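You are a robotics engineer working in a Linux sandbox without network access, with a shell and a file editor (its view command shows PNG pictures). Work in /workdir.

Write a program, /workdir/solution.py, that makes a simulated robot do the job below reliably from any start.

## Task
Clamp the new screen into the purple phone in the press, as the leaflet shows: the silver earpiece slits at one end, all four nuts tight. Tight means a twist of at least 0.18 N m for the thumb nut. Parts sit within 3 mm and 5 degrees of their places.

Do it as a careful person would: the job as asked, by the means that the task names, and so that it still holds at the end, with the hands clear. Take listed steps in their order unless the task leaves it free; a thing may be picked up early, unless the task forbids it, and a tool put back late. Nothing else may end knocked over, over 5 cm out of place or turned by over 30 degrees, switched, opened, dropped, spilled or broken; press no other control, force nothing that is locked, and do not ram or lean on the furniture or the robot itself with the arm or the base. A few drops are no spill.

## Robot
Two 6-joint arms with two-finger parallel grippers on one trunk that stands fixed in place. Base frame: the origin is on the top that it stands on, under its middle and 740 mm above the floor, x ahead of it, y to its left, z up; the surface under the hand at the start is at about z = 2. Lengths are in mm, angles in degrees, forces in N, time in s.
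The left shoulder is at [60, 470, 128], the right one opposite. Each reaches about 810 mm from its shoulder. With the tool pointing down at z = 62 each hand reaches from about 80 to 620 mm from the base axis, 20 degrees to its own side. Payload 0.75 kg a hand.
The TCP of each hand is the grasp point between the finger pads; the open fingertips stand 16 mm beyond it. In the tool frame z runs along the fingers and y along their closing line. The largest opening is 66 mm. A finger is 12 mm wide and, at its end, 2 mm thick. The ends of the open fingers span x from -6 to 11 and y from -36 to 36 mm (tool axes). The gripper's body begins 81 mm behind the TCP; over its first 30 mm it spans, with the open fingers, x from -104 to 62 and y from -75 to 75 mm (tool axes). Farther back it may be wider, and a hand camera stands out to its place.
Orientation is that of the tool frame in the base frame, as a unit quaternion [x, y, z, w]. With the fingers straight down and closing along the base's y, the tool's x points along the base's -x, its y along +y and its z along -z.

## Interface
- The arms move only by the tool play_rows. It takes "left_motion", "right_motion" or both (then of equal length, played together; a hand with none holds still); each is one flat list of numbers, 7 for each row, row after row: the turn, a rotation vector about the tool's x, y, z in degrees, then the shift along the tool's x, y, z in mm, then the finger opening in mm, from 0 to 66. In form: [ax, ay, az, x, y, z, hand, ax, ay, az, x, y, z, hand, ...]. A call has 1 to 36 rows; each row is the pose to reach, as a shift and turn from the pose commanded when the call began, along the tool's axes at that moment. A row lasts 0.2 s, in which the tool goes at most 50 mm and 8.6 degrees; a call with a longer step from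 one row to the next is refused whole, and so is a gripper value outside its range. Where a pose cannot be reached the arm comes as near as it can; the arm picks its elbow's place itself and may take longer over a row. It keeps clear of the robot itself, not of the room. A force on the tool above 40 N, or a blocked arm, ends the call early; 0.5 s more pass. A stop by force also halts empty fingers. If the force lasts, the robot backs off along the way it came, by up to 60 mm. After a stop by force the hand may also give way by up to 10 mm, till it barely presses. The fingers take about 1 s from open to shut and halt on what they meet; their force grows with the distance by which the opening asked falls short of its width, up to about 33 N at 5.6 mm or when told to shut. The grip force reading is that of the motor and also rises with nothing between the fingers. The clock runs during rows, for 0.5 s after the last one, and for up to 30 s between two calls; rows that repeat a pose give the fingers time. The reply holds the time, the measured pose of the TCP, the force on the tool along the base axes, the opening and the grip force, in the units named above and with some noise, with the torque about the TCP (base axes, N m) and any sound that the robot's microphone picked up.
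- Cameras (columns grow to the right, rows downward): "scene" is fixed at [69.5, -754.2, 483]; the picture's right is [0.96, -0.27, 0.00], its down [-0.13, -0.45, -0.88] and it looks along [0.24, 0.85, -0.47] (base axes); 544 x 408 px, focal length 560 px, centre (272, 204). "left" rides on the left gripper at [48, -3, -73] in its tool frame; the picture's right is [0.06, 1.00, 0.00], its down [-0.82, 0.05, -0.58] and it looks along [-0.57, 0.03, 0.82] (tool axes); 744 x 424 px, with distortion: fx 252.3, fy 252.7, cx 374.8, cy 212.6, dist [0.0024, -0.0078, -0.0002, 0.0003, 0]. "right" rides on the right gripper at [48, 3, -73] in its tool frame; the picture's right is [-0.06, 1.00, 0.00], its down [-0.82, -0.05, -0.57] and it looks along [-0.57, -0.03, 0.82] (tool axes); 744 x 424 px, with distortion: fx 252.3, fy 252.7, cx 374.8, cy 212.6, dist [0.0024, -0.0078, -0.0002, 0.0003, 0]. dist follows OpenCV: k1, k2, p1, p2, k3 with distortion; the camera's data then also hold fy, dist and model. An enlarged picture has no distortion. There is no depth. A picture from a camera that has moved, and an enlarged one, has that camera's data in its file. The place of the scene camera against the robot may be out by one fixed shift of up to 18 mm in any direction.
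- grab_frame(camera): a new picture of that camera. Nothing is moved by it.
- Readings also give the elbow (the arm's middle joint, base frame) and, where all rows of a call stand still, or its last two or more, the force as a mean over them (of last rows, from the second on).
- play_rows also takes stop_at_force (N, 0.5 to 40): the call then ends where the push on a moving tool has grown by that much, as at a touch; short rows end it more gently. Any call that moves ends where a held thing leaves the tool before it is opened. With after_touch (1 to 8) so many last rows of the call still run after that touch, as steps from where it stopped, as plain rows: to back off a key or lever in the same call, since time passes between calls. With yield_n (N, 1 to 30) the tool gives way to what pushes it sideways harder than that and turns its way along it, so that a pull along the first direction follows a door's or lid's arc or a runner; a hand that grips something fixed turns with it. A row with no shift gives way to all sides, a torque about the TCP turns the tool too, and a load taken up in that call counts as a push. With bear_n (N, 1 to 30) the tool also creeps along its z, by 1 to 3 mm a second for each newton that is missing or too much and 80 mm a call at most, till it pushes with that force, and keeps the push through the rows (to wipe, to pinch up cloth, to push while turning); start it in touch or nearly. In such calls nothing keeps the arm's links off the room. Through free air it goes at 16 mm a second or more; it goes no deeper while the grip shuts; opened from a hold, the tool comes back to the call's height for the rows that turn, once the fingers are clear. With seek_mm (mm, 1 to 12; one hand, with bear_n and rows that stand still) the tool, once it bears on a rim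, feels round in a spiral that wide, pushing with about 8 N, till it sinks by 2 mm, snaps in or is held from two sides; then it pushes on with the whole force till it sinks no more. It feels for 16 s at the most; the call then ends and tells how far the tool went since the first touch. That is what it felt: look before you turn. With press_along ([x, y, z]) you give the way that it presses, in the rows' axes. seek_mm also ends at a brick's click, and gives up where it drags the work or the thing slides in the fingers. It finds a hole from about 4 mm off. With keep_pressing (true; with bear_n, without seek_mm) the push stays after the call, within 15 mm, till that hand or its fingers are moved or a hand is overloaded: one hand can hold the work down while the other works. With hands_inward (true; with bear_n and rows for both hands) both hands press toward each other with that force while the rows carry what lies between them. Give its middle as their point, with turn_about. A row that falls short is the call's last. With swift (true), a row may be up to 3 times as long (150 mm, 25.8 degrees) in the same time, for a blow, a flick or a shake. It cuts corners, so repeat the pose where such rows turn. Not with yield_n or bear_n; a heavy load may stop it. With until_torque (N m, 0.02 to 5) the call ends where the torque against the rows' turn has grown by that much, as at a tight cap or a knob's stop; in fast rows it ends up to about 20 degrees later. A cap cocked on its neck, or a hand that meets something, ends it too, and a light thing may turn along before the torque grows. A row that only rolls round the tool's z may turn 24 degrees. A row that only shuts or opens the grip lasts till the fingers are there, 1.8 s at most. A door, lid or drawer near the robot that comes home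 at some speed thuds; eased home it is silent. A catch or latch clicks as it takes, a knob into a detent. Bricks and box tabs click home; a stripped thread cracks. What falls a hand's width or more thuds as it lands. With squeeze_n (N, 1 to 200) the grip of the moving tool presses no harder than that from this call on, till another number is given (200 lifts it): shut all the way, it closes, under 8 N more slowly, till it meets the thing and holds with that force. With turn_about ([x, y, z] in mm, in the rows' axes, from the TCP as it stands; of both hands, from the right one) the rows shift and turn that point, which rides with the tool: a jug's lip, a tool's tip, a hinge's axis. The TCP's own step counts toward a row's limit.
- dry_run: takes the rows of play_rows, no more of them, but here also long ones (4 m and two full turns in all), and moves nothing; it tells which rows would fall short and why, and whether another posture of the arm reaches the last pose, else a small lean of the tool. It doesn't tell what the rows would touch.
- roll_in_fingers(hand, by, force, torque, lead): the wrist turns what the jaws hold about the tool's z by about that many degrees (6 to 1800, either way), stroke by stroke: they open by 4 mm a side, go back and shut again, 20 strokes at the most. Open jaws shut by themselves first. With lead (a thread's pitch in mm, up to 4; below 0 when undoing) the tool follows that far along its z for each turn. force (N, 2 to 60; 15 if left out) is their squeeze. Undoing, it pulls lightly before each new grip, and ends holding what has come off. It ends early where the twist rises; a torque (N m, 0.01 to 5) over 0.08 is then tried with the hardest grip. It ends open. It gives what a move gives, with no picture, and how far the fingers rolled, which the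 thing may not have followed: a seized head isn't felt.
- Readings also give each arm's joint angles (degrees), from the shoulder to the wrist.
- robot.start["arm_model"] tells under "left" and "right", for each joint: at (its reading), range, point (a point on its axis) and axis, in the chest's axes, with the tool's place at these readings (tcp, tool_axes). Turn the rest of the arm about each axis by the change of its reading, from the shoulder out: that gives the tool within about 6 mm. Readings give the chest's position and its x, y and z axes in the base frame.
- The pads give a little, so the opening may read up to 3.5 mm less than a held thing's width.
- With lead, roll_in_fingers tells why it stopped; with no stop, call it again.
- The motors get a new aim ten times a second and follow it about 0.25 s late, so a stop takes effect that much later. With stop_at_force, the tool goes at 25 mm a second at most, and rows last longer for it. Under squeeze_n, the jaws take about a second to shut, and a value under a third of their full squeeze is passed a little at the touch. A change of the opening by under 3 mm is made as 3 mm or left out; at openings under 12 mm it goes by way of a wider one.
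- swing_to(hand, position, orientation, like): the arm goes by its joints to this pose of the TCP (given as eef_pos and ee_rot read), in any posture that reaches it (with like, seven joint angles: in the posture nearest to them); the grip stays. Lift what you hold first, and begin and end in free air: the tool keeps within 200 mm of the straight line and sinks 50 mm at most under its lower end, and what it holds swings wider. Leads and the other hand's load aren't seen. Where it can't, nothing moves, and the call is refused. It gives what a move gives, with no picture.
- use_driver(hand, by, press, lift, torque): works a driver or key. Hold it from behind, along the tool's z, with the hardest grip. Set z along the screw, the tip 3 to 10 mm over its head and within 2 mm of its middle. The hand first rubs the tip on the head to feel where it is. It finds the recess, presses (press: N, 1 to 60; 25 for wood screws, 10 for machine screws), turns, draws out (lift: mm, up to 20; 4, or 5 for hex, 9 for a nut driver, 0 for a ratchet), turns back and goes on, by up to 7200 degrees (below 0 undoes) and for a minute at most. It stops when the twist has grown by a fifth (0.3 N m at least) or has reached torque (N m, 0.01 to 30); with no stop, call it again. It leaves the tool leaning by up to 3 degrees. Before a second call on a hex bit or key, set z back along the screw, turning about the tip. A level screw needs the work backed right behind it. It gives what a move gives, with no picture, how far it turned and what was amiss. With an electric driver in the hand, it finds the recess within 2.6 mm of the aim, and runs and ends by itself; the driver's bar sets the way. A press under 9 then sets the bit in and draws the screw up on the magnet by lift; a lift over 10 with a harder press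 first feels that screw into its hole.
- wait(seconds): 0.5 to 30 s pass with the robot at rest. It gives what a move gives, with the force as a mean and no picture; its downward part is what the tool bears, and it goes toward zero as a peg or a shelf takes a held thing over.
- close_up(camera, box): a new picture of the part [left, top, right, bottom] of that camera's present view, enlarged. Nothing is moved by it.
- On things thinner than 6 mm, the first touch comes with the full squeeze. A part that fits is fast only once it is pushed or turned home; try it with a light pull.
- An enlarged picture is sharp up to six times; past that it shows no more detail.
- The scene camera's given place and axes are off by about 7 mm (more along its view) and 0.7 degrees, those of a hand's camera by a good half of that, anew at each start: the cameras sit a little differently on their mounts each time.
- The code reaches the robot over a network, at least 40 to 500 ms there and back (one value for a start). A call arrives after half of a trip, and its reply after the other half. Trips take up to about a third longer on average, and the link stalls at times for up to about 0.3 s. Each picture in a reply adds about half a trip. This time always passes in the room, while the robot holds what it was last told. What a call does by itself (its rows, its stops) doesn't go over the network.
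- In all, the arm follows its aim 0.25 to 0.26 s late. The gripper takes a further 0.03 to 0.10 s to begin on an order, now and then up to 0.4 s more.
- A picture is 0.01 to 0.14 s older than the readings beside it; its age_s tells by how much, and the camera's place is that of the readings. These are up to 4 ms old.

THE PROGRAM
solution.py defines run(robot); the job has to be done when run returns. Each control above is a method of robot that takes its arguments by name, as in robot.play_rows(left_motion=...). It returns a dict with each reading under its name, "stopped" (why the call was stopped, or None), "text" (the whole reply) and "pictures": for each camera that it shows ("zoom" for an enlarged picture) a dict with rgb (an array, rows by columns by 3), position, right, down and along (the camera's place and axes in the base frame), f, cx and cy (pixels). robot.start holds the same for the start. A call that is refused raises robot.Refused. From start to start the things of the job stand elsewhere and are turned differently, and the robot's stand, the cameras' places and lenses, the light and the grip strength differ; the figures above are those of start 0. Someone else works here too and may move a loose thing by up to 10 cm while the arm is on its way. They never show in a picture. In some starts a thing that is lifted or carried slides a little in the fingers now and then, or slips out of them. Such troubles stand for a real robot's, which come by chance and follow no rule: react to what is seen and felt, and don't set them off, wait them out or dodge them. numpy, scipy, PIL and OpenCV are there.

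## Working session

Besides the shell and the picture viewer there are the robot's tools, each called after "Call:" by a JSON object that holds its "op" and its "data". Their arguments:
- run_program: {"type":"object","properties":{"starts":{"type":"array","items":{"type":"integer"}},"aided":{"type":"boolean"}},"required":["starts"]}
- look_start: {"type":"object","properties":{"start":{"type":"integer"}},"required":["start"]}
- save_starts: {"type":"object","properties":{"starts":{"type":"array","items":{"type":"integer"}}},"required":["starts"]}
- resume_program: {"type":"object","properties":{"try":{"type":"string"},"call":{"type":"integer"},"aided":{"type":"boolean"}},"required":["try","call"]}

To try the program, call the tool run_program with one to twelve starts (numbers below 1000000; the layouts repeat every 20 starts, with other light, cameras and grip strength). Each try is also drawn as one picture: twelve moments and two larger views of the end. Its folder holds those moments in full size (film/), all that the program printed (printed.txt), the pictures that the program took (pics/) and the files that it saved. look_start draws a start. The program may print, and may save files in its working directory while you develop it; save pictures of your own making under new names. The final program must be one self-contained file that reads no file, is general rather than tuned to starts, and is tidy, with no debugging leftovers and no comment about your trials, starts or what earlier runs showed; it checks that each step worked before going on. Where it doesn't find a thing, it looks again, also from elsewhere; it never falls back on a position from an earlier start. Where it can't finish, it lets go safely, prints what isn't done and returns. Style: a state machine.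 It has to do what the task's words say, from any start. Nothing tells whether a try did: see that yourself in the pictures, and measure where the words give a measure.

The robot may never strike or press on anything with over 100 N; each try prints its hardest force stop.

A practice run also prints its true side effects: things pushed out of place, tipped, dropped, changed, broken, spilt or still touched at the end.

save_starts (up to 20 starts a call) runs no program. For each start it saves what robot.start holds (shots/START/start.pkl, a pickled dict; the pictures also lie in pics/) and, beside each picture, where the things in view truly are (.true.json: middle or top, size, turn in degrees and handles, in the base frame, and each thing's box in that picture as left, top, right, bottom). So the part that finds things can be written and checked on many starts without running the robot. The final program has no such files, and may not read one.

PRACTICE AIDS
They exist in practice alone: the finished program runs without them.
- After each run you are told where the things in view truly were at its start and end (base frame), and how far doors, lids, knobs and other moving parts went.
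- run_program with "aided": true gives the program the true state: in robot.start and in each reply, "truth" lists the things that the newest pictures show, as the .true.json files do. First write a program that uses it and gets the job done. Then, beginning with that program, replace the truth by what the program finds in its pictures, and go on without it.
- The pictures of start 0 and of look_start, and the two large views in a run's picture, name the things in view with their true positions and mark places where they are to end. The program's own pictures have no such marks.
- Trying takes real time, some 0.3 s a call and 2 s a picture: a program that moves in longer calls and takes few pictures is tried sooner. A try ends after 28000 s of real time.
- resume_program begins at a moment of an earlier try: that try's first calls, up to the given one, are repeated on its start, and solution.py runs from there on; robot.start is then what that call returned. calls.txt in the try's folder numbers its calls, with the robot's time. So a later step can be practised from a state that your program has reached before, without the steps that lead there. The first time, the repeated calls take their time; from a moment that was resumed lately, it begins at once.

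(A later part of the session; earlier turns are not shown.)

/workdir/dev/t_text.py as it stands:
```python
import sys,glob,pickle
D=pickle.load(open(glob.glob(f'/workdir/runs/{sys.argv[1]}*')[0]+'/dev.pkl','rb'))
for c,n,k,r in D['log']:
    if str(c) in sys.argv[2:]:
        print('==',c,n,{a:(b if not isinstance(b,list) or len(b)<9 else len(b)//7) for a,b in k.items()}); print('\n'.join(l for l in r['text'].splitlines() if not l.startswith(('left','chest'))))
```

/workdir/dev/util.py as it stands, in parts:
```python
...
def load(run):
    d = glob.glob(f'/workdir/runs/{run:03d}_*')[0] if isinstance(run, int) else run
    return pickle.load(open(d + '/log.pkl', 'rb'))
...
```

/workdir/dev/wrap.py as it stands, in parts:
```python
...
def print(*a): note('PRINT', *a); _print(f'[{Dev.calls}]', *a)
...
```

```bash
cd /workdir && cut -c1-230 runs/024_start9/notes.txt | grep -v "locate\|  move" | head -120
```

```text
[462 834]   sink z 68.9 miss [-0.06 -0.07 -0.33  0.09 -0.18  0.66] F [0.0, 0.1, 5.4] w 23.5
[463 835]   sink z 66.9 miss [-0.06 -0.07 -0.33  0.09 -0.18  2.66] F [-0.7, 2.4, 8.6] w 23.5
[464 838] ODD play_rows {'stopped': 'stopped in row 7 (right hand): the held thing left the tool; the commanded pose is now the measured one', 'stopped in row 7 (right hand)': 'the held thing left the tool; the commanded pose is n
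[464 838]   roll [-175.] {} q5 16.0 -120.3 lag None at [221.8 -10.5  67.3] T [-0.09, 0.02, -0.03] F [0.8, 2.3, -0.7] w 0.0 stopped in row 7 (right hand): the held thing left the tool; the commanded pose is now the measured one
[466 843]   roll [275.] {'until_torque': 0.15} q5 -120.0 154.2 lag 0.68 at [224.4 -11.   68.2] T [0.02, 0.05, 0.06] F [0.0, 2.0, -2.6] w 0.0 
[467 845]   fingers (36,) {} w 35.4 grip 0.1
[468 849]   roll [-315.] {} q5 154.0 -159.6 lag -1.18 at [228.   -7.1  71.8] T [-0.02, 0.0, -0.3] F [1.8, 1.1, -4.5] w 36.2 
[469 849] NUT [ 0.15  0.21 -0.48 -0.89 -2.13  4.98]
[471 854]   fingers (0,) {'squeeze_n': 20} w 15.4 grip 0.7
[472 858]   roll [315.] {'until_torque': 0.1} q5 -156.0 158.1 lag 0.65 at [225.   -6.6  74.3] T [0.03, 0.02, 0.09] F [0.4, 1.0, -0.8] w 0.0 
[473 860]   fingers (36,) {} w 35.4 grip 0.0
[474 864]   roll [-315.] {} q5 159.0 -156.1 lag -0.72 at [224.4  -5.3  77.6] T [0.0, -0.03, -0.06] F [0.9, 2.0, 0.3] w 35.9 
[475 864] NUT [-0.16  0.35  4.12 -1.46 -2.86  4.94]
[477 870]   fingers (0,) {'squeeze_n': 20} w 23.5 grip 19.0
[478 876]   roll [315.] {'until_torque': 0.1} q5 -154.0 160.2 lag 0.56 at [202.6  -6.8  69.5] T [0.02, 0.13, 0.09] F [0.0, -1.0, 0.1] w 23.5 
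[479 877]   fingers (36,) {} w 36.5 grip 0.0
[480 881]   roll [-315.] {} q5 160.0 -154.0 lag -0.69 at [202.   -7.2  70. ] T [-0.02, -0.01, -0.06] F [0.7, -1.2, -1.5] w 36.5 
[481 881] NUT [-0.05  0.06 12.76 -0.74 -2.75  3.52]
[483 884]   fingers (0,) {'squeeze_n': 20} w 23.5 grip 14.3
[484 890]   roll [315.] {'until_torque': 0.1} q5 -154.0 160.2 lag 0.72 at [202.4  -6.3  69. ] T [-0.09, 0.1, 0.12] F [0.4, 1.3, 0.8] w 23.2 
[485 892]   fingers (36,) {} w 36.2 grip 0.2
[486 896]   roll [-315.] {} q5 160.0 -154.6 lag -0.19 at [201.4  -5.9  69.8] T [0.07, -0.04, -0.1] F [0.9, 0.9, -1.7] w 36.2 
[487 896] NUT [-0.   -0.03 -2.38 -0.91 -2.17  2.77]
[489 899]   fingers (0,) {'squeeze_n': 20} w 23.5 grip 16.8
[490 905]   roll [315.] {'until_torque': 0.1} q5 -155.0 159.4 lag 0.94 at [202.6  -7.   68.4] T [-0.08, 0.14, 0.11] F [-0.3, -3.2, 0.4] w 23.2 
[491 906]   fingers (36,) {} w 36.2 grip 0.0
[492 910]   roll [-315.] {} q5 160.0 -155.1 lag -0.5 at [201.8  -6.8  69. ] T [0.05, -0.06, -0.1] F [-0.7, 0.9, -1.5] w 36.2 
[493 910] NUT [-0.11  0.06 12.14 -0.61 -2.61  1.9 ]
[495 914]   fingers (0,) {'squeeze_n': 20} w 23.2 grip 18.7
[496 920]   roll [315.] {'until_torque': 0.1} q5 -155.0 159.0 lag 0.6 at [202.5  -6.9  65.8] T [-0.07, 0.11, 0.12] F [-0.1, 2.1, -0.6] w 23.2 
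[497 922]   fingers (36,) {} w 36.2 grip 0.0
[498 926]   roll [-315.] {} q5 159.0 -155.3 lag -0.58 at [202.2  -5.8  66.1] T [-0.01, 0.04, -0.1] F [0.9, 3.5, -0.2] w 36.2 
[499 926] NUT [-0.12  0.01 -2.46 -0.9  -2.58  0.98]
[501 930]   fingers (0,) {'squeeze_n': 20} w 23.2 grip 18.6
[502 935]   roll [244.] {'until_torque': 0.1} q5 -156.0 87.8 lag 1.04 at [202.5  -6.6  66.1] T [-0.28, 0.08, 0.09] F [0.9, 2.7, 0.7] w 23.2 
[503 936]   fingers (36,) {} w 36.2 grip 0.1
[504 940]   roll [-245.] {} q5 88.0 -156.5 lag -0.71 at [201.8  -6.8  66.9] T [0.03, -0.04, -0.08] F [0.6, 2.4, -0.7] w 36.2 
[505 940] NUT [-0.12  0.02 -6.56 -0.88 -2.77  0.3 ]
[507 943]   fingers (0,) {'squeeze_n': 20} w 25.1 grip 18.7
[508 944]   fingers (36,) {} w 35.9 grip 0.0
[509 946]   roll [5.] {} q5 -157.0 -152.0 lag 0.35 at [202.4  -7.6  64.8] T [0.05, 0.03, 0.11] F [-0.6, -1.0, -1.5] w 35.9 
[510 946] NUT [-0.06  0.07 -5.33 -0.93 -2.59  0.24]
[512 949]   fingers (0,) {'squeeze_n': 200} w 24.3 grip 33.6
[513 951] WAIT [0.19, 0.03, 0.01] [-0.3, -2.5, -0.4] q5 -152.04 lag -0.03
[514 953]   roll [15] {'pace': 5} q5 -152.0 -137.8 lag 0.76 at [204.1  -6.4  65. ] T [0.07, -0.12, 0.13] F [1.3, -1.3, 0.2] w 23.2 
[515 955] WAIT [-0.03, -0.19, 0.05] [0.0, -1.6, 0.1] q5 -137.77 lag 0.7
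[516 956]   roll [15] {'pace': 5} q5 -138.0 -122.6 lag 0.52 at [204.2  -7.   65. ] T [0.04, -0.08, 0.15] F [0.7, -1.3, 0.2] w 23.2 
[517 958] WAIT [-0.13, -0.17, 0.11] [1.3, -1.4, 0.6] q5 -122.4 lag 0.33
[518 960]   roll [15] {'pace': 5} q5 -122.0 -107.7 lag 0.65 at [204.1  -7.5  65.1] T [0.09, -0.11, 0.13] F [-1.0, -5.6, 0.7] w 23.2 
[519 962] WAIT [-0.07, -0.15, 0.13] [-0.4, -5.3, 0.2] q5 -107.52 lag 0.45
[520 964]   roll [15] {'pace': 5} q5 -108.0 -92.7 lag 0.66 at [204.1  -7.8  65.1] T [0.12, -0.08, 0.15] F [0.9, 2.1, 1.9] w 23.2 
[521 965] WAIT [-0.02, -0.01, 0.15] [1.5, 1.1, 1.0] q5 -92.63 lag 0.56
[522 967]   roll [15] {'pace': 5} q5 -93.0 -77.7 lag 0.66 at [203.8  -8.6  65.2] T [0.19, -0.14, 0.14] F [-0.7, -3.8, 0.2] w 23.2 
[523 969] WAIT [0.07, -0.1, 0.1] [-0.6, -3.4, -0.4] q5 -77.67 lag 0.6
[524 971]   roll [15] {'pace': 5} q5 -78.0 -62.9 lag 0.79 at [203.5  -8.9  64.9] T [-0.07, 0.02, 0.15] F [1.0, 0.5, 2.6] w 23.2 
[525 973] WAIT [0.0, 0.01, 0.08] [-0.6, -2.9, 1.3] q5 -62.52 lag 0.45
[526 974]   roll [15] {'pace': 5} q5 -63.0 -47.7 lag 0.65 at [203.2  -9.1  64.9] T [-0.06, 0.01, 0.18] F [-0.3, -4.6, 2.2] w 23.2 
[527 976] WAIT [-0.35, 0.1, 0.13] [0.0, -2.6, 2.0] q5 -47.62 lag 0.55
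[528 978]   roll [15] {'pace': 5} q5 -48.0 -32.3 lag 0.25 at [202.3  -9.   64.9] T [0.04, 0.18, 0.09] F [-1.4, -5.3, 2.5] w 23.2 
[529 980] WAIT [-0.22, 0.26, 0.05] [0.2, -3.6, 1.0] q5 -32.22 lag 0.15
[530 981]   roll [15] {'pace': 5} q5 -32.0 -17.5 lag 0.45 at [201.7  -8.8  64.8] T [0.0, 0.2, 0.14] F [-1.3, -5.5, 0.3] w 23.2 
[531 983] WAIT [-0.09, 0.26, 0.08] [-0.5, -5.6, 0.3] q5 -17.42 lag 0.35
[532 985]   roll [15] {'pace': 5} q5 -17.0 -2.4 lag 0.37 at [201.2  -8.7  64.5] T [-0.27, 0.25, 0.14] F [0.2, -4.2, 0.3] w 23.2 
[533 987] WAIT [-0.12, 0.32, 0.06] [-1.1, -3.5, 0.1] q5 -2.34 lag 0.27
[534 988]   roll [15] {'pace': 5} q5 -2.0 12.5 lag 0.41 at [201.   -8.3  64.6] T [-0.17, 0.27, 0.16] F [-1.1, -2.4, 2.0] w 23.2 
[535 990] WAIT [-0.14, 0.29, 0.09] [-0.3, -0.8, 2.1] q5 12.52 lag 0.41
[536 992]   roll [15] {'pace': 5} q5 13.0 27.6 lag 0.37 at [200.7  -7.9  64.6] T [-0.13, 0.21, 0.08] F [-1.1, -3.2, -0.1] w 23.2 
[537 994] WAIT [0.16, 0.14, 0.07] [-1.7, -6.3, 1.0] q5 27.55 lag 0.37
[538 996]   roll [15] {'pace': 5} q5 28.0 42.6 lag 0.31 at [200.5  -7.4  64.6] T [-0.16, 0.19, 0.12] F [-1.3, -1.7, 0.4] w 23.2 
[539 998] WAIT [0.01, 0.2, 0.12] [0.6, -0.8, 0.4] q5 42.62 lag 0.31
[540 999]   roll [15] {'pace': 5} q5 43.0 57.3 lag 0.64 at [200.1  -7.   64.6] T [-0.11, 0.05, 0.13] F [-2.6, -5.5, 0.0] w 23.2 
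[541 1001] WAIT [0.18, 0.08, 0.07] [-2.6, -6.4, -0.3] q5 57.39 lag 0.54
[542 1003]   roll [15] {'pace': 5} q5 57.0 72.5 lag 0.42 at [200.4  -6.4  64.6] T [-0.16, 0.07, 0.11] F [-2.3, -5.2, -0.1] w 23.2 
[543 1005] WAIT [0.08, 0.05, 0.09] [-1.9, -4.1, -0.2] q5 72.6 lag 0.33
[544 1006]   roll [15] {'pace': 5} q5 73.0 87.4 lag 0.51 at [200.5  -6.   64.4] T [-0.23, 0.13, 0.11] F [-0.8, 0.5, 0.3] w 23.2 
[545 1008] WAIT [-0.12, -0.01, 0.08] [-1.4, -3.1, -0.4] q5 87.62 lag 0.31
[546 1010]   roll [15] {'pace': 5} q5 88.0 102.3 lag 0.64 at [201.   -5.4  64.4] T [-0.3, 0.14, 0.1] F [-0.6, 0.4, 0.7] w 23.2 
[547 1012] WAIT [-0.32, 0.09, 0.09] [0.2, 2.1, -0.3] q5 102.39 lag 0.54
[548 1014]   roll [15] {'pace': 5} q5 102.0 117.5 lag 0.42 at [201.4  -5.2  64.4] T [-0.16, 0.17, 0.13] F [-0.6, -3.4, 0.3] w 23.2 
[549 1016] WAIT [0.04, 0.1, 0.09] [-0.5, -3.0, -0.1] q5 117.61 lag 0.32
[550 1017]   roll [15] {'pace': 5} q5 118.0 132.4 lag 0.51 at [201.6  -4.9  64.4] T [-0.2, 0.23, 0.12] F [-0.2, 0.3, 0.8] w 23.2 
[551 1019] WAIT [0.13, 0.05, 0.13] [-0.9, -0.4, 0.7] q5 132.52 lag 0.41
[552 1021]   roll [15] {'pace': 5} q5 133.0 147.3 lag 0.59 at [202.2  -5.   64.5] T [-0.1, 0.3, 0.15] F [-0.4, 0.5, 0.5] w 23.2 
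[553 1023] WAIT [0.14, 0.01, 0.12] [-0.7, -2.8, 0.2] q5 147.45 lag 0.48
[554 1024]   fingers (36,) {} w 36.2 grip 0.0
[555 1027]   roll [-305.] {} q5 148.0 -156.9 lag -0.6 at [201.5  -4.2  65.3] T [-0.11, 0.06, -0.12] F [1.7, 4.4, 0.3] w 36.2 
[556 1027] NUT [-0.27  0.07  6.53 -0.85 -2.94 -0.3 ]
[558 1031]   fingers (0,) {'squeeze_n': 200} w 23.5 grip 32.6
[559 1033] WAIT [-0.12, 0.03, 0.05] [1.9, 3.6, -0.3] q5 -157.22 lag 0.08
[560 1035]   roll [15] {'pace': 5} q5 -157.0 -143.0 lag 0.88 at [203.1  -6.4  64.7] T [-0.19, -0.11, 0.12] F [1.3, 5.1, 0.2] w 23.5 
[561 1037] WAIT [0.0, 0.07, 0.1] [1.6, 0.6, -0.3] q5 -142.62 lag 0.48
[562 1038]   roll [15] {'pace': 5} q5 -143.0 -128.0 lag 0.82 at [203.2  -6.7  64.6] T [-0.03, -0.09, 0.15] F [0.9, 4.1, -0.2] w 23.2 
[563 1040] WAIT [-0.18, -0.1, 0.14] [2.7, 3.9, 0.2] q5 -127.76 lag 0.62
[564 1042]   roll [15] {'pace': 5} q5 -128.0 -113.0 lag 0.85 at [203.3  -7.   64.5] T [-0.06, -0.14, 0.16] F [1.9, 3.1, -0.2] w 23.2 
[565 1044] WAIT [0.05, 0.01, 0.12] [0.1, 1.6, -0.1] q5 -112.69 lag 0.55
[566 1046]   roll [15] {'pace': 5} q5 -113.0 -97.9 lag 0.77 at [203.2  -7.2  64.2] T [-0.02, -0.12, 0.13] F [2.8, 2.7, 0.7] w 23.2 
[567 1047] WAIT [-0.15, -0.02, 0.15] [2.7, 3.9, -0.3] q5 -97.91 lag 0.77
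[568 1049]   roll [15] {'pace': 5} q5 -98.0 -82.8 lag 0.67 at [203.1  -7.4  64.2] T [-0.08, -0.03, 0.16] F [0.5, -0.6, 0.6] w 23.2 
[569 1051] WAIT [-0.03, -0.08, 0.12] [0.4, -1.7, -0.4] q5 -82.81 lag 0.67
[570 1053]   roll [15] {'pace': 5} q5 -83.0 -67.7 lag 0.6 at [202.9  -7.6  64.4] T [-0.08, 0.12, 0.14] F [-0.2, -1.3, -0.1] w 23.2 
[571 1055] WAIT [-0.2, 0.23, 0.1] [1.3, -0.2, -0.5] q5 -67.5 lag 0.36
[572 1056]   roll [15] {'pace': 5} q5 -67.0 -52.5 lag 0.38 at [202.6  -7.7  64.3] T [-0.06, 0.22, 0.12] F [0.4, -1.6, 0.1] w 23.2 
[573 1058] WAIT [-0.14, 0.24, 0.11] [1.1, -1.3, 0.1] q5 -52.48 lag 0.34
[574 1060]   roll [15] {'pace': 5} q5 -52.0 -37.5 lag 0.34 at [202.5  -7.7  64.3] T [-0.01, 0.23, 0.09] F [1.9, 2.3, 1.9] w 23.2 
[575 1062] WAIT [-0.2, 0.31, 0.13] [1.7, 1.2, 1.2] q5 -37.38 lag 0.24
[576 1064]   roll [15] {'pace': 5} q5 -37.0 -22.3 lag 0.19 at [202.1  -7.6  64.3] T [0.04, 0.18, 0.09] F [0.2, -2.6, -0.4] w 23.2 
[577 1066] WAIT [0.14, 0.21, 0.06] [-1.0, -5.0, -0.2] q5 -22.43 lag 0.29
[578 1067]   roll [15] {'pace': 5} q5 -22.0 -7.6 lag 0.46 at [202.   -7.6  64.2] T [0.05, 0.23, 0.1] F [0.5, -2.4, 0.5] w 23.2 
[579 1069] WAIT [0.0, 0.28, 0.08] [-0.4, -1.8, -0.7] q5 -7.6 lag 0.46
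[580 1071]   roll [15] {'pace': 5} q5 -8.0 7.4 lag 0.51 at [201.8  -7.5  64.2] T [-0.01, 0.13, 0.14] F [-0.9, -2.6, 0.2] w 23.2 
[581 1073] WAIT [0.2, 0.19, 0.13] [-0.6, -4.3, -0.9] q5 7.55 lag 0.31
[582 1074]   roll [15] {'pace': 5} q5 8.0 22.4 lag 0.44 at [201.5  -7.3  64.3] T [-0.05, 0.19, 0.13] F [-1.0, -2.5, 0.3] w 23.2 
[583 1076] WAIT [0.22, 0.17, 0.1] [0.9, -3.3, 0.3] q5 22.52 lag 0.34
[584 1078]   roll [15] {'pace': 5} q5 23.0 37.5 lag 0.4 at [201.4  -7.1  64.2] T [-0.12, 0.12, 0.14] F [-0.3, -1.9, 0.9] w 23.2 
[585 1080] WAIT [0.0, -0.02, 0.11] [-1.5, -3.2, 0.4] q5 37.66 lag 0.2
[586 1082]   roll [15] {'pace': 5} q5 38.0 52.6 lag 0.28 at [201.5  -7.1  64.1] T [-0.2, 0.13, 0.11] F [1.5, 4.4, 1.7] w 23.2 
[587 1083] WAIT [-0.22, 0.1, 0.06] [0.3, 3.2, 1.3] q5 52.67 lag 0.19
[588 1085]   roll [15] {'pace': 5} q5 53.0 67.5 lag 0.39 at [201.4  -6.9  64.1] T [-0.21, 0.12, 0.12] F [0.2, -0.4, 0.6] w 23.2 
[589 1087] WAIT [-0.19, 0.1, 0.1] [1.1, 1.5, 0.5] q5 67.47 lag 0.39
[590 1089]   roll [15] {'pace': 5} q5 67.0 82.4 lag 0.47 at [201.3  -6.6  64.1] T [-0.09, 0.1, 0.13] F [-1.7, -4.8, 0.0] w 23.2 
```

```bash
cd /workdir && grep -n "STATE approach\|PRINT" runs/018_start9/notes.txt | cut -c1-170; tail -3 runs/018_start9/printed.txt; ls runs/018_start9 runs/018_start9/film
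```

```text
86:[81 170] STATE approach corner stop left place 0 cost 1.0 lean 0 hand yaw -90
113:[105 208] PRINT corner stop is in [ 0.04 -0.09 -0.22  0.31 -0.13  0.14]
115:[105 208] STATE approach corner stop left place 1 cost 1.1 lean 0 hand yaw -90
142:[125 245] PRINT corner stop is in [-0.03 -0.3  -0.01  0.37 -0.61 -0.15]
144:[125 245] STATE approach corner stop left place 3 cost 3.5 lean 0 hand yaw 90
166:[146 287] PRINT Setback in insert: the corner stop does not go in
179:[160 308] PRINT Setback in insert: the corner stop does not go in
192:[170 322] PRINT Setback in insert: the corner stop does not go in
205:[184 343] PRINT Setback in insert: the corner stop does not go in
223:[203 371] PRINT corner stop is in [ 0.11  0.21 -0.06  0.1   0.08 -0.1 ]
225:[203 371] STATE approach corner stop left place 2 cost 3.8 lean 0 hand yaw -90
252:[225 412] PRINT corner stop is in [ 0.08 -0.08  0.1   0.15 -0.02 -0.21]
254:[225 412] STATE approach base pad left place 0 cost 4.9 lean 4 hand yaw -90
281:[247 445] PRINT base pad is in [-0.05 -0.19  0.3   0.29 -0.58 -0.76]
288:[252 456] STATE approach phone left place 0 cost 2.3 lean 0 hand yaw -90
315:[274 492] PRINT phone is in [ 0.19 -0.85 -0.14  0.28 -0.36 -0.94]
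317:[274 492] STATE approach screen right place 0 cost 7.6 lean 0 hand yaw 90
345:[297 533] PRINT screen is in [-1.36 -1.05 -0.37 -0.1   0.38  1.75]
347:[297 533] STATE approach top pad right place 0 cost 2.3 lean 0 hand yaw 90
374:[317 563] PRINT top pad is in [-0.27  0.01  0.4  -0.37 -4.79 -0.84]
376:[317 563] STATE approach pressure plate right place 0 cost 2.4 lean 0 hand yaw 60
403:[341 607] PRINT pressure plate is in [ 0.26 -0.14  0.11  0.09 -0.47 -1.65]
405:[341 607] STATE approach spacer left place 1 cost 1.1 lean 0 hand yaw -60
433:[364 649] PRINT spacer is in [-0.21 -0.08  4.95  0.32  0.1  -0.37]
435:[364 649] STATE approach spacer left place 0 cost 1.5 lean 0 hand yaw -120
462:[384 682] PRINT spacer is in [-0.05  0.19 -5.52 -0.27 -1.23 -2.38]
464:[384 682] STATE approach spacer left place 2 cost 1.6 lean 0 hand yaw 30
491:[406 722] PRINT spacer is in [-0.07  0.17 -5.99  0.79 -0.26  0.39]
493:[406 722] STATE approach spacer left place 3 cost 3.9 lean 10 hand yaw 150
520:[431 770] PRINT spacer is in [ 0.58  0.08 -5.63  0.26 -1.19  0.56]
522:[431 770] STATE approach thumb nut right place 2 cost 1.2 lean 0 hand yaw 60
531:[441 799] PRINT Setback in grasp: the fingers did not get down beside the thumb nut
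536:[443 802] STATE approach thumb nut right place 2 cost 1.2 lean 0 hand yaw 60
[431] spacer is in [ 0.58  0.08 -5.63  0.26 -1.19  0.56]
[441] Setback in grasp: the fingers did not get down beside the thumb nut
calls 461 sim 832 real 1607 cpu 25
runs/018_start9:
calls.txt
dev.pkl
film
film.png
notes.txt
pics
printed.txt
solution.py

runs/018_start9/film:
00_0s.png
01_38s.png
02_66s.png
03_104s.png
04_153s.png
05_191s.png
06_273s.png
07_340s.png
08_469s.png
09_656s.png
10_730s.png
11_832s.png
```

View /workdir/runs/018_start9/film.png

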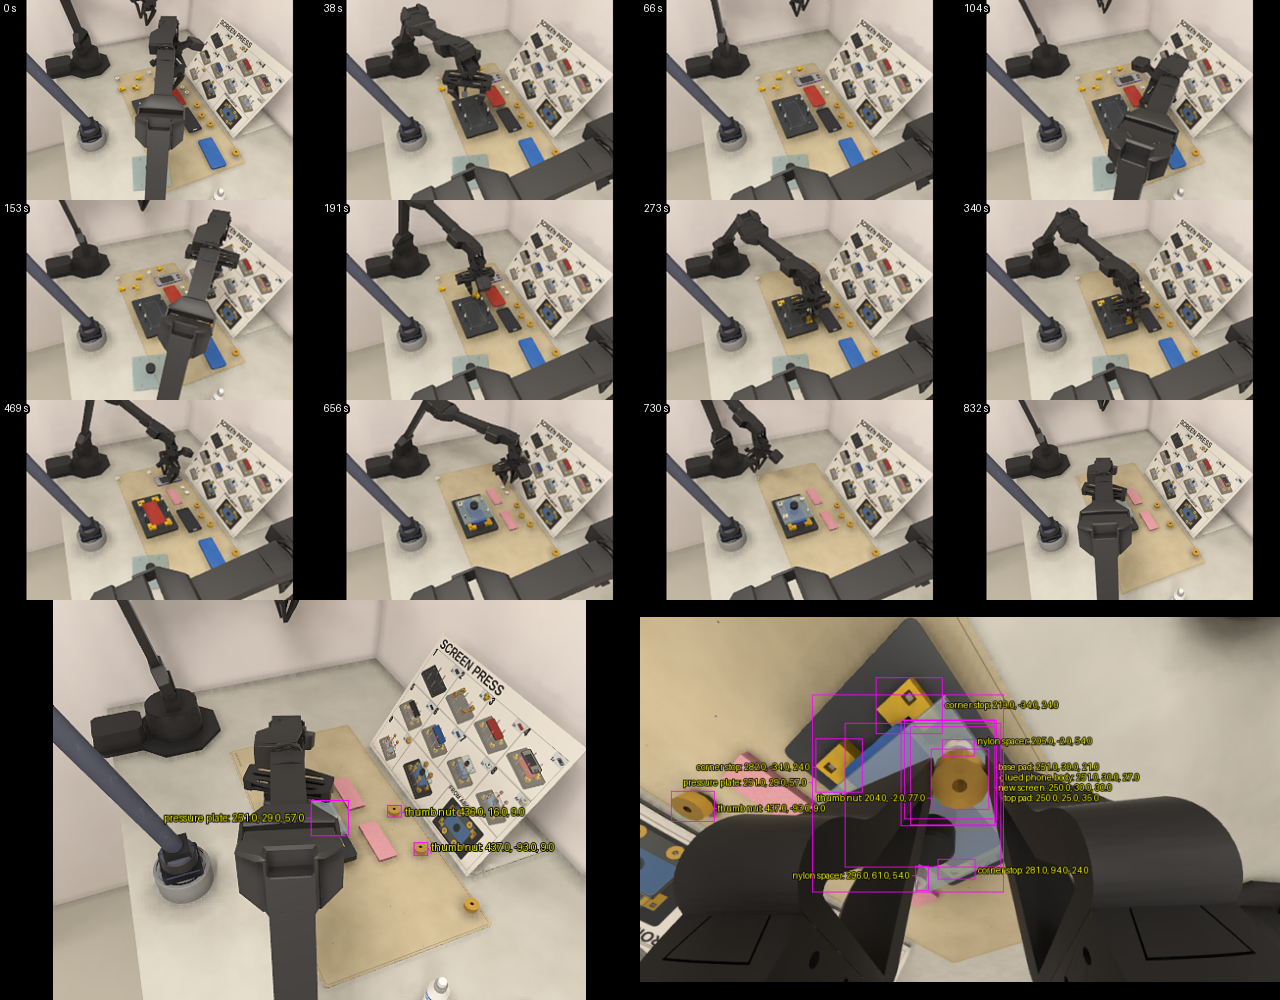

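```bash
cd /workdir && sed -n 347,403p runs/018_start9/notes.txt | cut -c1-200; cd dev; python3 t_text.py 024 466 | cut -c1-400
```

```text
[297 533] STATE approach top pad right place 0 cost 2.3 lean 0 hand yaw 90
[298 538]   move r 14 to [ 380.5 -207.7   46.6] dq [-29.7 -22.9  38.9  -0.2 -16.7 -25. ] miss [ 0.02 -0.13  0.05  1.52 -0.78  2.02] F [-1.1, -1.7, 0.5] w 65.1
[299 538]   locate top pad q1.00 n110 [ 379.17 -207.36    0.9 ] gap [ 0.67  0.86 -0.09  0.17 -0.47 -0.63] tilt 0.1
[300 541]   move r 2 to [ 378.5 -207.5   18.7] dq [ 0.1  2.5  2.3  0.1 -4.7  0.2] miss [-0.04 -0.05 -0.05 -0.65 -0.1   0.76] F [-2.4, -1.5, -0.8] w 65.1
[301 541]   locate top pad q1.00 n97 [ 379.11 -207.28    0.94] gap [ 0.03  0.14 -0.   -0.06  0.08  0.04] tilt 0.1
[302 543]   hover 1 miss [ 0.03  0.13  0.15 -0.16  0.13 -0.69] trim [-0.03  0.06 -0.18 -0.11  0.15  0.25] F [1.1, 0.2, 2.8]
[302 543] STATE grasp
[303 545]   sink z 3.4 miss [0.1  0.05 0.15 0.07 0.55 0.21] F [0.9, 0.6, 1.3] w 65.1
[304 546]   fingers (0,) {'squeeze_n': 12} w 55.4 grip 6.2
[305 548]   move r 4 to [ 378.  -207.7   20.5] dq [ 0.  -2.  -1.3 -0.   3.2  0. ] miss [-0.32  0.26  0.06 -1.52 -0.87 -2.39] F [-0.4, 0.0, -2.2] w 54.3
[305 548] STATE bring
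[306 552]   move r 15 to [249.  28.  53.] dq [ 29.6  20.3 -40.8   0.1  20.1  25.2] miss [ 0.48 -0.21  0.21 -0.34  0.41  2.69] F [0.2, 1.2, 0.9] w 54.3
[306 552] STATE align
[308 552]   locate top pad q0.93 n80 [249.17  29.45  49.61] gap [ 0.22 -0.02 -0.17  0.18  1.4  -0.88] tilt 0.7
[308 552]   press q0.97 n69 [ 0.17 -0.08  0.03  0.   -0.    0.04] sd [0.11 0.12 0.08 0.07 0.1  0.12]
[309 555]   hover 1 miss [-0.13  0.09 -0.3   0.25 -0.23  1.17] trim [ 0.    0.05 -0.02 -0.14 -0.13  0.08] F [0.8, 0.1, 2.1]
[311 555]   locate top pad q0.73 n75 [249.58  29.99  37.57] gap [ 0.17 -0.13  0.    0.02  2.66  0.08] tilt 0.2
[311 555]   press q0.97 n70 [-0.01 -0.    0.03 -0.25 -0.36  0.49] sd [0.09 0.11 0.08 0.07 0.09 0.1 ]
[312 558]   hover 1 miss [ 0.05 -0.05  0.1   0.07  0.15 -0.73] trim [-0.01  0.03 -0.1  -0.11  0.02  0.15] F [1.5, 2.7, 2.2]
[312 558] STATE insert
[313 560]   sink z 34.1 miss [ 0.24 -0.12  0.1  -0.15  0.33  0.97] F [0.4, 0.1, 2.0] w 54.3
[313 560] STATE release
[314 561]   fingers (64,) {} w 64.3 grip 0.1
[315 563]   move r 3 to [248.   21.1  53.9] dq [ 0.  -1.1 -2.5 -0.   3.6  0. ] miss [-0.37  0.15  0.01 -0.37 -1.39 -3.71] F [1.5, 5.7, -0.2] w 64.3
[315 563] STATE inspect
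[317 563]   locate top pad q0.82 n89 [248.73  22.46  30.99] gap [-0.17 -0.01  0.18  0.22 -4.03 -0.26] tilt 0.2
[317 563]   press q0.95 n106 [ 0.05 -0.03 -0.08 -0.2  -0.35  0.04] sd [0.08 0.11 0.08 0.07 0.09 0.11]
[317 563] PRINT top pad is in [-0.27  0.01  0.4  -0.37 -4.79 -0.84]
[317 563] STATE choose
[317 563] STATE approach pressure plate right place 0 cost 2.4 lean 0 hand yaw 60
[318 570]   move r 18 to [ 156.6 -198.7   68.1] dq [  1.8 -45.2  64.5  -0.4 -20.2 -42.9] miss [-0.01 -0.09 -0.31  2.13  1.08  0.38] F [1.5, 1.2, 1.2] w 43.5
[319 570]   locate pressure plate q0.99 n145 [ 154.71 -199.4     0.51] gap [0.29 0.47 0.14 0.26 0.36 1.25] tilt 1.3
[320 572]   move r 2 to [ 154.9 -198.4   43.1] dq [ 0.2  2.6  2.8  0.1 -5.3 -0.2] miss [ 0.1  -0.1  -0.22  0.21  0.98  0.04] F [0.7, 2.2, 0.0] w 43.5
[321 572]   locate pressure plate q0.96 n137 [ 154.66 -199.33    0.56] gap [-0.02 -0.06 -0.09 -0.05  0.07  0.05] tilt 1.3
[322 574]   hover 1 miss [ 0.01 -0.06 -0.02 -0.22  0.15 -1.01] trim [-0.05 -0.14 -0.16 -0.03  0.24 -0.03] F [2.0, 0.5, 2.3]
[322 574] STATE grasp
[323 576]   sink z 20.6 miss [-0.06  0.05 -0.07 -0.92 -0.35 -0.31] F [-0.2, 0.6, 2.5] w 43.5
[324 577]   fingers (0,) {'squeeze_n': 30} w 31.3 grip 33.0
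[325 579]   move r 4 to [ 153.8 -201.5   38.6] dq [ 0.  -2.6 -1.7  0.   4.3 -0. ] miss [-0.32  0.01  0.04  0.03 -1.78 -1.59] F [-1.4, -1.5, -2.3] w 31.1
[325 579] STATE bring
[326 584]   move r 19 to [248.7  25.7 101.8] dq [ -1.8  41.3 -75.4   0.7  33.6  73.2] miss [-0.35  0.12  0.42 -0.58 -1.95  0.19] F [-3.4, -6.3, -3.8] w 31.1
[326 584] STATE align
[328 584]   locate pressure plate q0.92 n116 [248.86  24.71  82.24] gap [-1.36 -0.53  0.06  0.16 -0.83  0.4 ] tilt 1.8
[328 584]   press q0.88 n101 [ 0.02 -0.11  0.01 -0.38 -0.32  0.08] sd [0.12 0.15 0.09 0.09 0.1  0.21]
[330 590]   hover 2 miss [-0.16  0.17 -0.06 -0.71 -0.36 -2.09] trim [-0.07 -0.65 -0.3  -0.07  0.14  0.1 ] F [2.8, 7.1, 0.7]
[332 590]   locate pressure plate q0.89 n112 [248.18  27.07  68.18] gap [ 0.4  -0.17 -0.21  0.04  0.2   0.04] tilt 0.3
[332 590]   press q0.88 n112 [ 0.12 -0.13 -0.03 -0.04  0.4   0.51] sd [0.12 0.14 0.09 0.09 0.11 0.2 ]
[336 598]   hover 4 miss [ 0.04 -0.26  0.13  0.24 -0.16  1.28] trim [-0.09 -0.14 -0.11 -0.09 -0.08  0.14] F [-0.7, 0.0, 0.8]
[336 598] STATE insert
[337 603]   sink z 58.4 miss [-0.06 -0.24  0.12  0.04 -0.82  0.63] F [1.3, 0.4, 0.3] w 31.1
[337 603] STATE release
[338 604]   fingers (40,) {} w 40.2 grip 0.0
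[339 607]   move r 7 to [249.5  28.1 104.7] dq [ 0.  -1.2 -7.2 -0.   8.4  0.2] miss [-0.09  0.05  0.16  0.14  0.48 -2.51] F [2.7, 6.4, -0.2] w 40.2
[339 607] STATE inspect
[341 607]   locate pressure plate q0.92 n121 [249.39  27.35  38.44] gap [ 0.27  0.4   0.03 -0.07  0.01 -0.71] tilt 0.3
[341 607]   press q0.90 n120 [ 0.08  0.17  0.   -0.09  0.23  0.29] sd [0.12 0.15 0.09 0.09 0.11 0.23]
[341 607] PRINT pressure plate is in [ 0.26 -0.14  0.11  0.09 -0.47 -1.65]
== 466 play_rows {'right_motion': 13, 'until_torque': 0.15}
t: 843.1
right_eef_pos: [222.0, -9.3, 85.3]
right_ee_rot: [0.678, 0.735, -0.007, -0.021]
right_force: [0.0, 2.0, -2.6]
right_wrist_torque: [0.02, 0.05, 0.06]
right_grip_width: 0.0
right_grasp_force: 0.1
right_joint angles: [69.6, 29.1, 0.0, 75.7, 2.7, 75.1, 154.2]
right_elbow: [129.1, -285.1, 361.0]
right joints allow a turn about the tool's z of: [20.0, -330.0]
```

```bash
cd /workdir && grep -H "PRINT Setback\|PRINT Not" runs/01[5-8]*/notes.txt | cut -c6-200; echo; grep -n "" runs/018_start13/notes.txt | sed -n '/STATE approach screen/,$p' | cut -c1-190 | head -50
```

```text
015_start0/notes.txt:[102 161] PRINT Setback in insert: the corner stop does not go in
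015_start13/notes.txt:[144 248] PRINT Setback in insert: the corner stop does not go in
015_start3/notes.txt:[178 328] PRINT Setback in insert: the corner stop does not go in
018_start0/notes.txt:[176 284] PRINT Setback in insert: the corner stop does not go in
018_start0/notes.txt:[449 713] PRINT Setback in align: the press is not seen where it stood
018_start0/notes.txt:[452 715] PRINT Setback in align: the press is not seen where it stood
018_start0/notes.txt:[455 718] PRINT Setback in align: the press is not seen where it stood
018_start0/notes.txt:[458 720] PRINT Setback in align: the press is not seen where it stood
018_start0/notes.txt:[461 722] PRINT Setback in align: the press is not seen where it stood
018_start13/notes.txt:[223 368] PRINT Setback in insert: the screen does not go in
018_start13/notes.txt:[233 378] PRINT Setback in insert: the screen does not go in
018_start13/notes.txt:[237 382] PRINT Setback in align: the left arm was stopped: stopped in row 5 (left hand): the held thing left the tool; the commanded pose is now the measured one
018_start13/notes.txt:[342 650] PRINT Not done: no screen was found.
018_start16/notes.txt:[148 274] PRINT Setback in insert: the corner stop does not go in
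018_start16/notes.txt:[162 294] PRINT Setback in insert: the corner stop does not go in
018_start16/notes.txt:[177 317] PRINT Setback in insert: the corner stop does not go in
018_start16/notes.txt:[413 725] PRINT Setback in insert: the spacer does not go in
018_start3/notes.txt:[222 413] PRINT Setback in grasp: the left arm was stopped: stopped in row 1 (left hand): the held thing left the tool; the commanded pose is now the measured one
018_start3/notes.txt:[230 425] PRINT Not done: no way to bring the screen to its place.
018_start4/notes.txt:[243 417] PRINT Setback in grasp: the fingers did not close on the screen
018_start9/notes.txt:[146 287] PRINT Setback in insert: the corner stop does not go in
018_start9/notes.txt:[160 308] PRINT Setback in insert: the corner stop does not go in
018_start9/notes.txt:[170 322] PRINT Setback in insert: the corner stop does not go in
018_start9/notes.txt:[184 343] PRINT Setback in insert: the corner stop does not go in
018_start9/notes.txt:[441 799] PRINT Setback in grasp: the fingers did not get down beside the thumb nut

253:[206 343] STATE approach screen left place 0 cost 2.3 lean 0 hand yaw -89
254:[207 348]   move l 16 to [315.7 -41.5  46.3] dq [  9.7  27.3 -48.8  -0.1  21.5   9.7] miss [-0.07 -0.17  0.04  0.71  0.09  2.22] F [-4.2, 8.1, -2.0] w 66.0
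255:[208 348]   locate screen q0.92 n110 [312.64 -39.44   7.83] gap [ 0.23 -0.02 -0.11 -2.39  2.12  1.73] tilt 0.1
256:[209 350]   move l 2 to [313.6 -39.7  15.2] dq [-0.1 -0.4  5.8 -0.1 -5.3  0.1] miss [ 0.07  0.23  0.33  1.01 -0.26 -4.6 ] F [6.0, -12.5, -0.3] w 66.0
257:[210 350]   locate screen q0.91 n109 [312.73 -39.49   8.29] gap [-0.01  0.19  0.11  0.1  -0.05  0.46] tilt 0.1
258:[211 352]   hover 1 miss [ 0.11 -0.08 -0.11  0.43  0.31 -0.63] trim [ 0.01 -0.23  0.13 -0.1  -0.19  0.09] F [1.8, -3.9, 1.7]
259:[211 352] STATE grasp
260:[212 353]   sink z 9.8 miss [ 0.2  -0.04 -0.09  0.3   0.95 -1.31] F [-0.6, -0.7, 2.2] w 66.0
261:[213 354]   fingers (0,) {'squeeze_n': 12} w 55.9 grip 9.0
262:[214 356]   move l 4 to [312.7 -38.3  29.6] dq [ 0.  -0.7 -2.5  0.   3.2 -0. ] miss [ 0.27  0.14 -0.01 -0.27  0.33 -2.96] F [1.6, -3.0, -0.5] w 55.9
263:[214 356] STATE bring
264:[215 361]   move l 18 to [191.8  33.3  48.1] dq [ -9.5 -26.6  44.1  -0.2 -18.1  -9.6] miss [-0.01  0.06 -0.23 -0.51  0.75  1.64] F [-1.3, 3.4, -1.6] w 55.9
265:[215 361] STATE align
266:[217 361]   locate screen q0.79 n87 [191.85  31.59  48.3 ] gap [-0.26 -0.04  0.05  0.07 -1.67  1.66] tilt 0.3
267:[217 361]   press q0.96 n67 [-0.04 -0.02 -0.09 -0.03  0.54  0.02] sd [0.1  0.12 0.07 0.07 0.09 0.1 ]
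268:[218 363]   hover 1 miss [-0.28  0.2  -0.17 -0.04 -0.24  1.08] trim [-0.08 -0.1   0.06  0.15 -0.14 -0.28] F [-0.7, -0.3, 2.5]
269:[220 363]   locate screen q0.77 n85 [192.29  32.9   34.84] gap [ 0.16  0.07 -0.08  0.08  0.08  0.23] tilt 0.3
270:[220 363]   press q0.96 n80 [ 0.02  0.1   0.01 -0.52  0.18  0.  ] sd [0.06 0.11 0.07 0.06 0.07 0.07]
271:[221 365]   hover 1 miss [-0.31 -0.09 -0.04 -0.2   0.15  0.73] trim [-0.07  0.15 -0.23  0.16  0.16 -0.3 ] F [-1.1, -1.3, 1.2]
272:[221 365] STATE insert
273:[222 367]   sink z 26.9 miss [-0.31 -0.09 -0.02  0.17 -0.35  3.83] F [-1.0, 1.4, 9.8] w 55.9
274:[223 368]   sink z 26.4 miss [-0.38 -0.21 -0.06  0.31 -0.68  4.33] F [-1.5, 1.1, 9.6] w 55.9
275:[223 368] PRINT Setback in insert: the screen does not go in
276:[223 368] STATE recover
277:[224 369]   move l 3 to [192.   33.2  45.3] dq [ 0.  -1.2 -1.3  0.   2.6 -0. ] miss [ 0.09  0.04 -0.02  0.05 -0.4  -1.62] F [1.2, -4.4, -0.7] w 55.9
278:[224 369] STATE align
279:[226 369]   locate screen q0.79 n86 [192.07  31.68  45.56] gap [-0.18 -0.06  0.07 -0.06  0.07 -0.17] tilt 0.5
280:[226 369]   press q0.97 n69 [ 0.05  0.04 -0.01 -0.21  0.44  0.08] sd [0.09 0.11 0.07 0.07 0.09 0.09]
281:[227 372]   hover 1 miss [ 0.25  0.14  0.36 -0.06 -0.11  0.31] trim [-0.09 -0.03  0.07  0.22 -0.19 -0.05] F [-0.4, -0.9, 2.8]
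282:[229 372]   locate screen q0.79 n87 [191.99  32.77  33.77] gap [-0.11 -0.02  0.03 -0.05 -0.07 -0.11] tilt 0.3
283:[229 372]   press q0.95 n79 [ 0.02  0.06 -0.05  0.    0.46  0.32] sd [0.06 0.11 0.07 0.06 0.07 0.07]
284:[231 376]   hover 2 miss [-0.32 -0.04  0.12 -0.04 -0.14 -0.53] trim [-0.   -0.05  0.06 -0.03 -0.02 -0.01] F [0.1, -1.1, 2.3]
285:[231 376] STATE insert
286:[232 377]   sink z 27.5 miss [-0.39 -0.16  0.09  0.07 -0.07  3.18] F [0.3, -2.3, 9.3] w 55.9
287:[233 378]   sink z 27.0 miss [-0.48 -0.19  0.09  0.27 -0.4   3.56] F [-1.2, -1.5, 9.0] w 55.9
288:[233 378] PRINT Setback in insert: the screen does not go in
289:[233 378] STATE recover
290:[234 380]   move l 3 to [192.7  33.9  45.8] dq [ 0.  -1.2 -1.3  0.   2.6 -0. ] miss [ 0.03 -0.07 -0.06  0.19 -0.23 -1.02] F [0.5, -3.5, -1.8] w 55.9
291:[234 380] STATE align
292:[236 380]   locate screen q0.78 n85 [192.78  32.43  45.93] gap [ 0.06  0.01 -0.03  0.03  0.08  0.06] tilt 0.4
293:[236 380]   press q0.96 n68 [-0.01  0.04 -0.08 -0.27  0.5  -0.06] sd [0.09 0.12 0.07 0.07 0.09 0.1 ]
294:[237 382] ODD play_rows {'stopped': 'stopped in row 5 (left hand): the held thing left the tool; the commanded pose is now the measured one', 'stopped in row 5 (left hand)': 'the held th
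295:[237 382] PRINT Setback in align: the left arm was stopped: stopped in row 5 (left hand): the held thing left the tool; the commanded pose is now the measured one
296:[237 382] STATE recover
297:[239 384]   fingers (69.0,) {} w 66.0 grip 0.0
298:[240 386]   move l 3 to [192.4  34.9  52.2] dq [ 0.  -1.2 -1.4  0.   2.6 -0. ] miss [-0.1  -0.02 -0.03  0.25 -0.56 -1.05] F [2.1, -6.2, 0.1] w 66.0
299:[240 386] STATE choose
300:[240 386] STATE approach screen left place 0 cost 2.3 lean 0 hand yaw -89
301:[241 390]   move l 17 to [313.3 -39.   47.7] dq [  9.4  26.9 -46.5   0.1  19.7   9.2] miss [ 0.07 -0.21 -0.06  0.56  0.48  1.45] F [-4.7, 8.1, -2.4] w 66.0
302:[242 390]   locate screen q0.38 n43 [302.65 -28.53   9.87] gap [  2.17   2.68   0.29 -10.09  10.97   1.58] tilt 3.5
```

```bash
cd /workdir && for r in 022 023; do echo == $r; grep -v "locate\|WAIT" runs/${r}_start9/notes.txt | cut -c1-220 | head -24; done; python3 - <<'E'
import pickle,glob
s=pickle.load(open('shots/0/start.pkl','rb')); print([k for k in s]); print(s['arm_model']['left'][ 'joints'] if 'joints' in s['arm_model']['left'] else s['arm_model']['left'])
for r in ('022','023','024'):
    D=pickle.load(open(glob.glob(f'runs/{r}*')[0]+'/dev.pkl','rb'))
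    print(r,[(round(x['right_joint angles'][6]),x["right joints allow a turn about the tool's z of"]) for c,n,k,x in D['log'] if 'right_joint angles' in x][:22:2])
    print([ (c,[l for l in x['text'].splitlines() if 'reach' in l]) for c,n,k,x in D['log'] if 'reach' in x['text']][:3])
E
```

```text
== 022
[461 0] grip [-0.92 -0.27  4.91] target z 65.0951449271822 q [71.77 28.88 74.68  3.7  77.15 15.57]
[462 833]   sink z 72.9 miss [ 0.03 -0.1  -0.22 -0.17  0.43  1.06] F [0.4, 1.3, 2.9] w 23.5
[463 834]   sink z 70.9 miss [-0.06 -0.07 -0.24 -0.09  0.21  1.16] F [0.4, -0.7, 1.7] w 23.5
[464 836]   sink z 68.9 miss [-0.06 -0.07 -0.33  0.2  -0.19  0.86] F [-1.0, -1.3, 3.5] w 23.5
[466 836]   press q0.91 n64 [ 0.12 -0.03 -0.08 -0.03 -0.13  0.08] sd [0.17 0.33 0.13 0.16 0.16 0.39]
[467 866] ODD roll_in_fingers {'stopped': 'the arm has no room for the strokes', 'fingers rolled': 143.0, 'strokes': 5}
[467 866] ROLL t: 866.2 / fingers rolled: 143.0 / strokes: 5 / stopped: the arm has no room for the strokes miss [  -4.32   -1.67 -159.91    0.58   -0.96    6.41] q [ 71.19  29.72  74.05   4.8   77.63 175.  ] w 25.1 F [0
[468 866] NUT [-0.19  0.15 12.31  0.26 -0.1   4.81]
[469 932] ODD roll_in_fingers {'fingers rolled': 3.0, 'strokes': 3}
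[469 932] ROLL t: 931.5 / fingers rolled: 3.0 / strokes: 3 miss [  -5.71   -2.54 -160.34   -0.51   -0.83  -11.45] q [ 71.05  31.42  74.74   5.4   76.25 175.15] w 65.9 F [-0.6, -3.0, 1.0]
[470 932] NUT [ 0.06  0.07 12.1   0.47 -0.17  4.78]
[471 1003] ODD roll_in_fingers {'fingers rolled': 3.0, 'strokes': 3}
[471 1003] ROLL t: 1003.2 / fingers rolled: 3.0 / strokes: 3 miss [  -7.66   -2.82 -159.65  -13.31    3.75  -13.69] q [ 72.13  32.31  73.72   6.6   77.16 175.34] w 65.1 F [-3.6, -0.6, 4.9]
[472 1003] NUT [ 0.03  0.1  11.65 -0.11  0.1   4.8 ]
== 023
[462 834]   sink z 68.9 miss [-0.06 -0.07 -0.33  0.1  -0.28  0.66] F [-0.7, -0.7, 4.2] w 23.5
[463 835]   sink z 66.9 miss [-0.06 -0.07 -0.33  0.1  -0.28  2.66] F [-0.6, 2.6, 8.7] w 23.5
[463 835] allow [160.0, -190.0]
[464 838]   roll [140.] {'until_torque': 0.15} q5 16.0 154.5 lag 0.9 at [203.6  -3.8  69.4] T [0.01, -0.09, 0.07] F [0.8, 1.2, 0.2] w 23.5 
[465 840]   fingers (34,) {} w 34.3 grip 0.1
[466 840] NUT [-0.03  0.18 12.52  0.33 -0.11  4.8 ]
[466 840] allow [20.0, -330.0]
[467 844]   roll [-300] {} q5 155.0 -145.0 lag -0.47 at [202.8  -2.2  69.8] T [-0.09, 0.04, -0.09] F [1.1, 6.7, -0.8] w 34.3 
[468 846]   fingers (0,) {'squeeze_n': 20} w 24.0 grip 18.0
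[468 846] allow [320.0, -30.0]
[469 850]   roll [300] {'until_torque': 0.1} q5 -145.0 154.3 lag 0.88 at [203.6  -4.4  69.6] T [-0.08, 0.04, 0.11] F [0.4, -0.4, -0.4] w 23.5 
[470 852]   fingers (34,) {} w 34.3 grip 0.1
[471 852] NUT [-0.17  0.14  1.89  0.17 -0.02  4.16]
[471 852] allow [20.0, -330.0]
[472 856]   roll [-300] {} q5 154.0 -144.8 lag -0.83 at [202.6  -4.2  70.4] T [-0.03, 0.05, -0.11] F [0.2, 2.3, -1.7] w 34.3 
[473 857]   fingers (0,) {'squeeze_n': 20} w 25.1 grip 17.9
[473 857] allow [320.0, -30.0]
[474 860]   roll [300] {'until_torque': 0.1} q5 -145.0 154.3 lag 0.97 at [203.6  -4.5  70.1] T [-0.06, 0.03, 0.12] F [1.5, 1.3, 0.7] w 25.1 
[475 862]   fingers (34,) {} w 34.0 grip 0.0
[476 862] NUT [ 0.01  0.18  1.44  0.15 -0.13  3.26]
[476 862] allow [20.0, -330.0]
[477 866]   roll [-300] {} q5 155.0 -144.7 lag -0.91 at [202.8  -4.   71.1] T [0.07, 0.02, -0.07] F [1.2, 1.8, -2.9] w 34.0 
[478 868]   fingers (0,) {'squeeze_n': 20} w 24.0 grip 18.1
[478 868] allow [320.0, -30.0]
['stopped', 'text', 't', 'left_eef_pos', 'left_ee_rot', 'left_force', 'left_wrist_torque', 'left_grip_width', 'left_grasp_force', 'left_joint angles', 'left_elbow', 'right_eef_pos', 'right_ee_rot', 'right_force', 'right_wrist_torque', 'right_grip_width', 'right_grasp_force', 'right_joint angles', 'right_elbow', 'chest position', 'chest axes', 'pictures', 'arm_model']
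{'at': [42.18, 13.73, 0.0, 74.67, 0.03, 92.8, 41.91], 'range': [[-175.0, 175.0], [-104.0, 70.0], [0.0, 0.0], [2.0, 178.0], [-175.0, 175.0], [-105.0, 126.0], [-175.0, 175.0]], 'point': [[60.0, 470.0, -48.0], [60.0, 470.0, 0.0], [60.0, 470.0, 0.0], [155.6, 383.3, 277.3], [303.8, 249.1, 282.9], [377.9, 182.0, 285.7], [376.2, 183.4, 180.9]], 'axis': [[0.0, 0.0, -1.0], [0.6714, 0.7411, 0.0], [0.0, 0.0, 0.0], [0.6714, 0.7411, 0.0], [-0.7408, 0.6712, -0.0278], [0.6714, 0.7411, -0.0005], [0.016, -0.0138, 0.9998]], 'slides': [False, False, False, False, False, False, False], 'tcp': [374.8, 184.7, 86.0], 'tool_axes': [[-0.9999, 0.0038, 0.0153], [0.004, 0.9999, 0.0137], [-0.0152, 0.0138, -0.9998]]}Traceback (most recent call last):
  File "<stdin>", line 5, in <module>
KeyError: "right joints allow a turn about the tool's z of"
```

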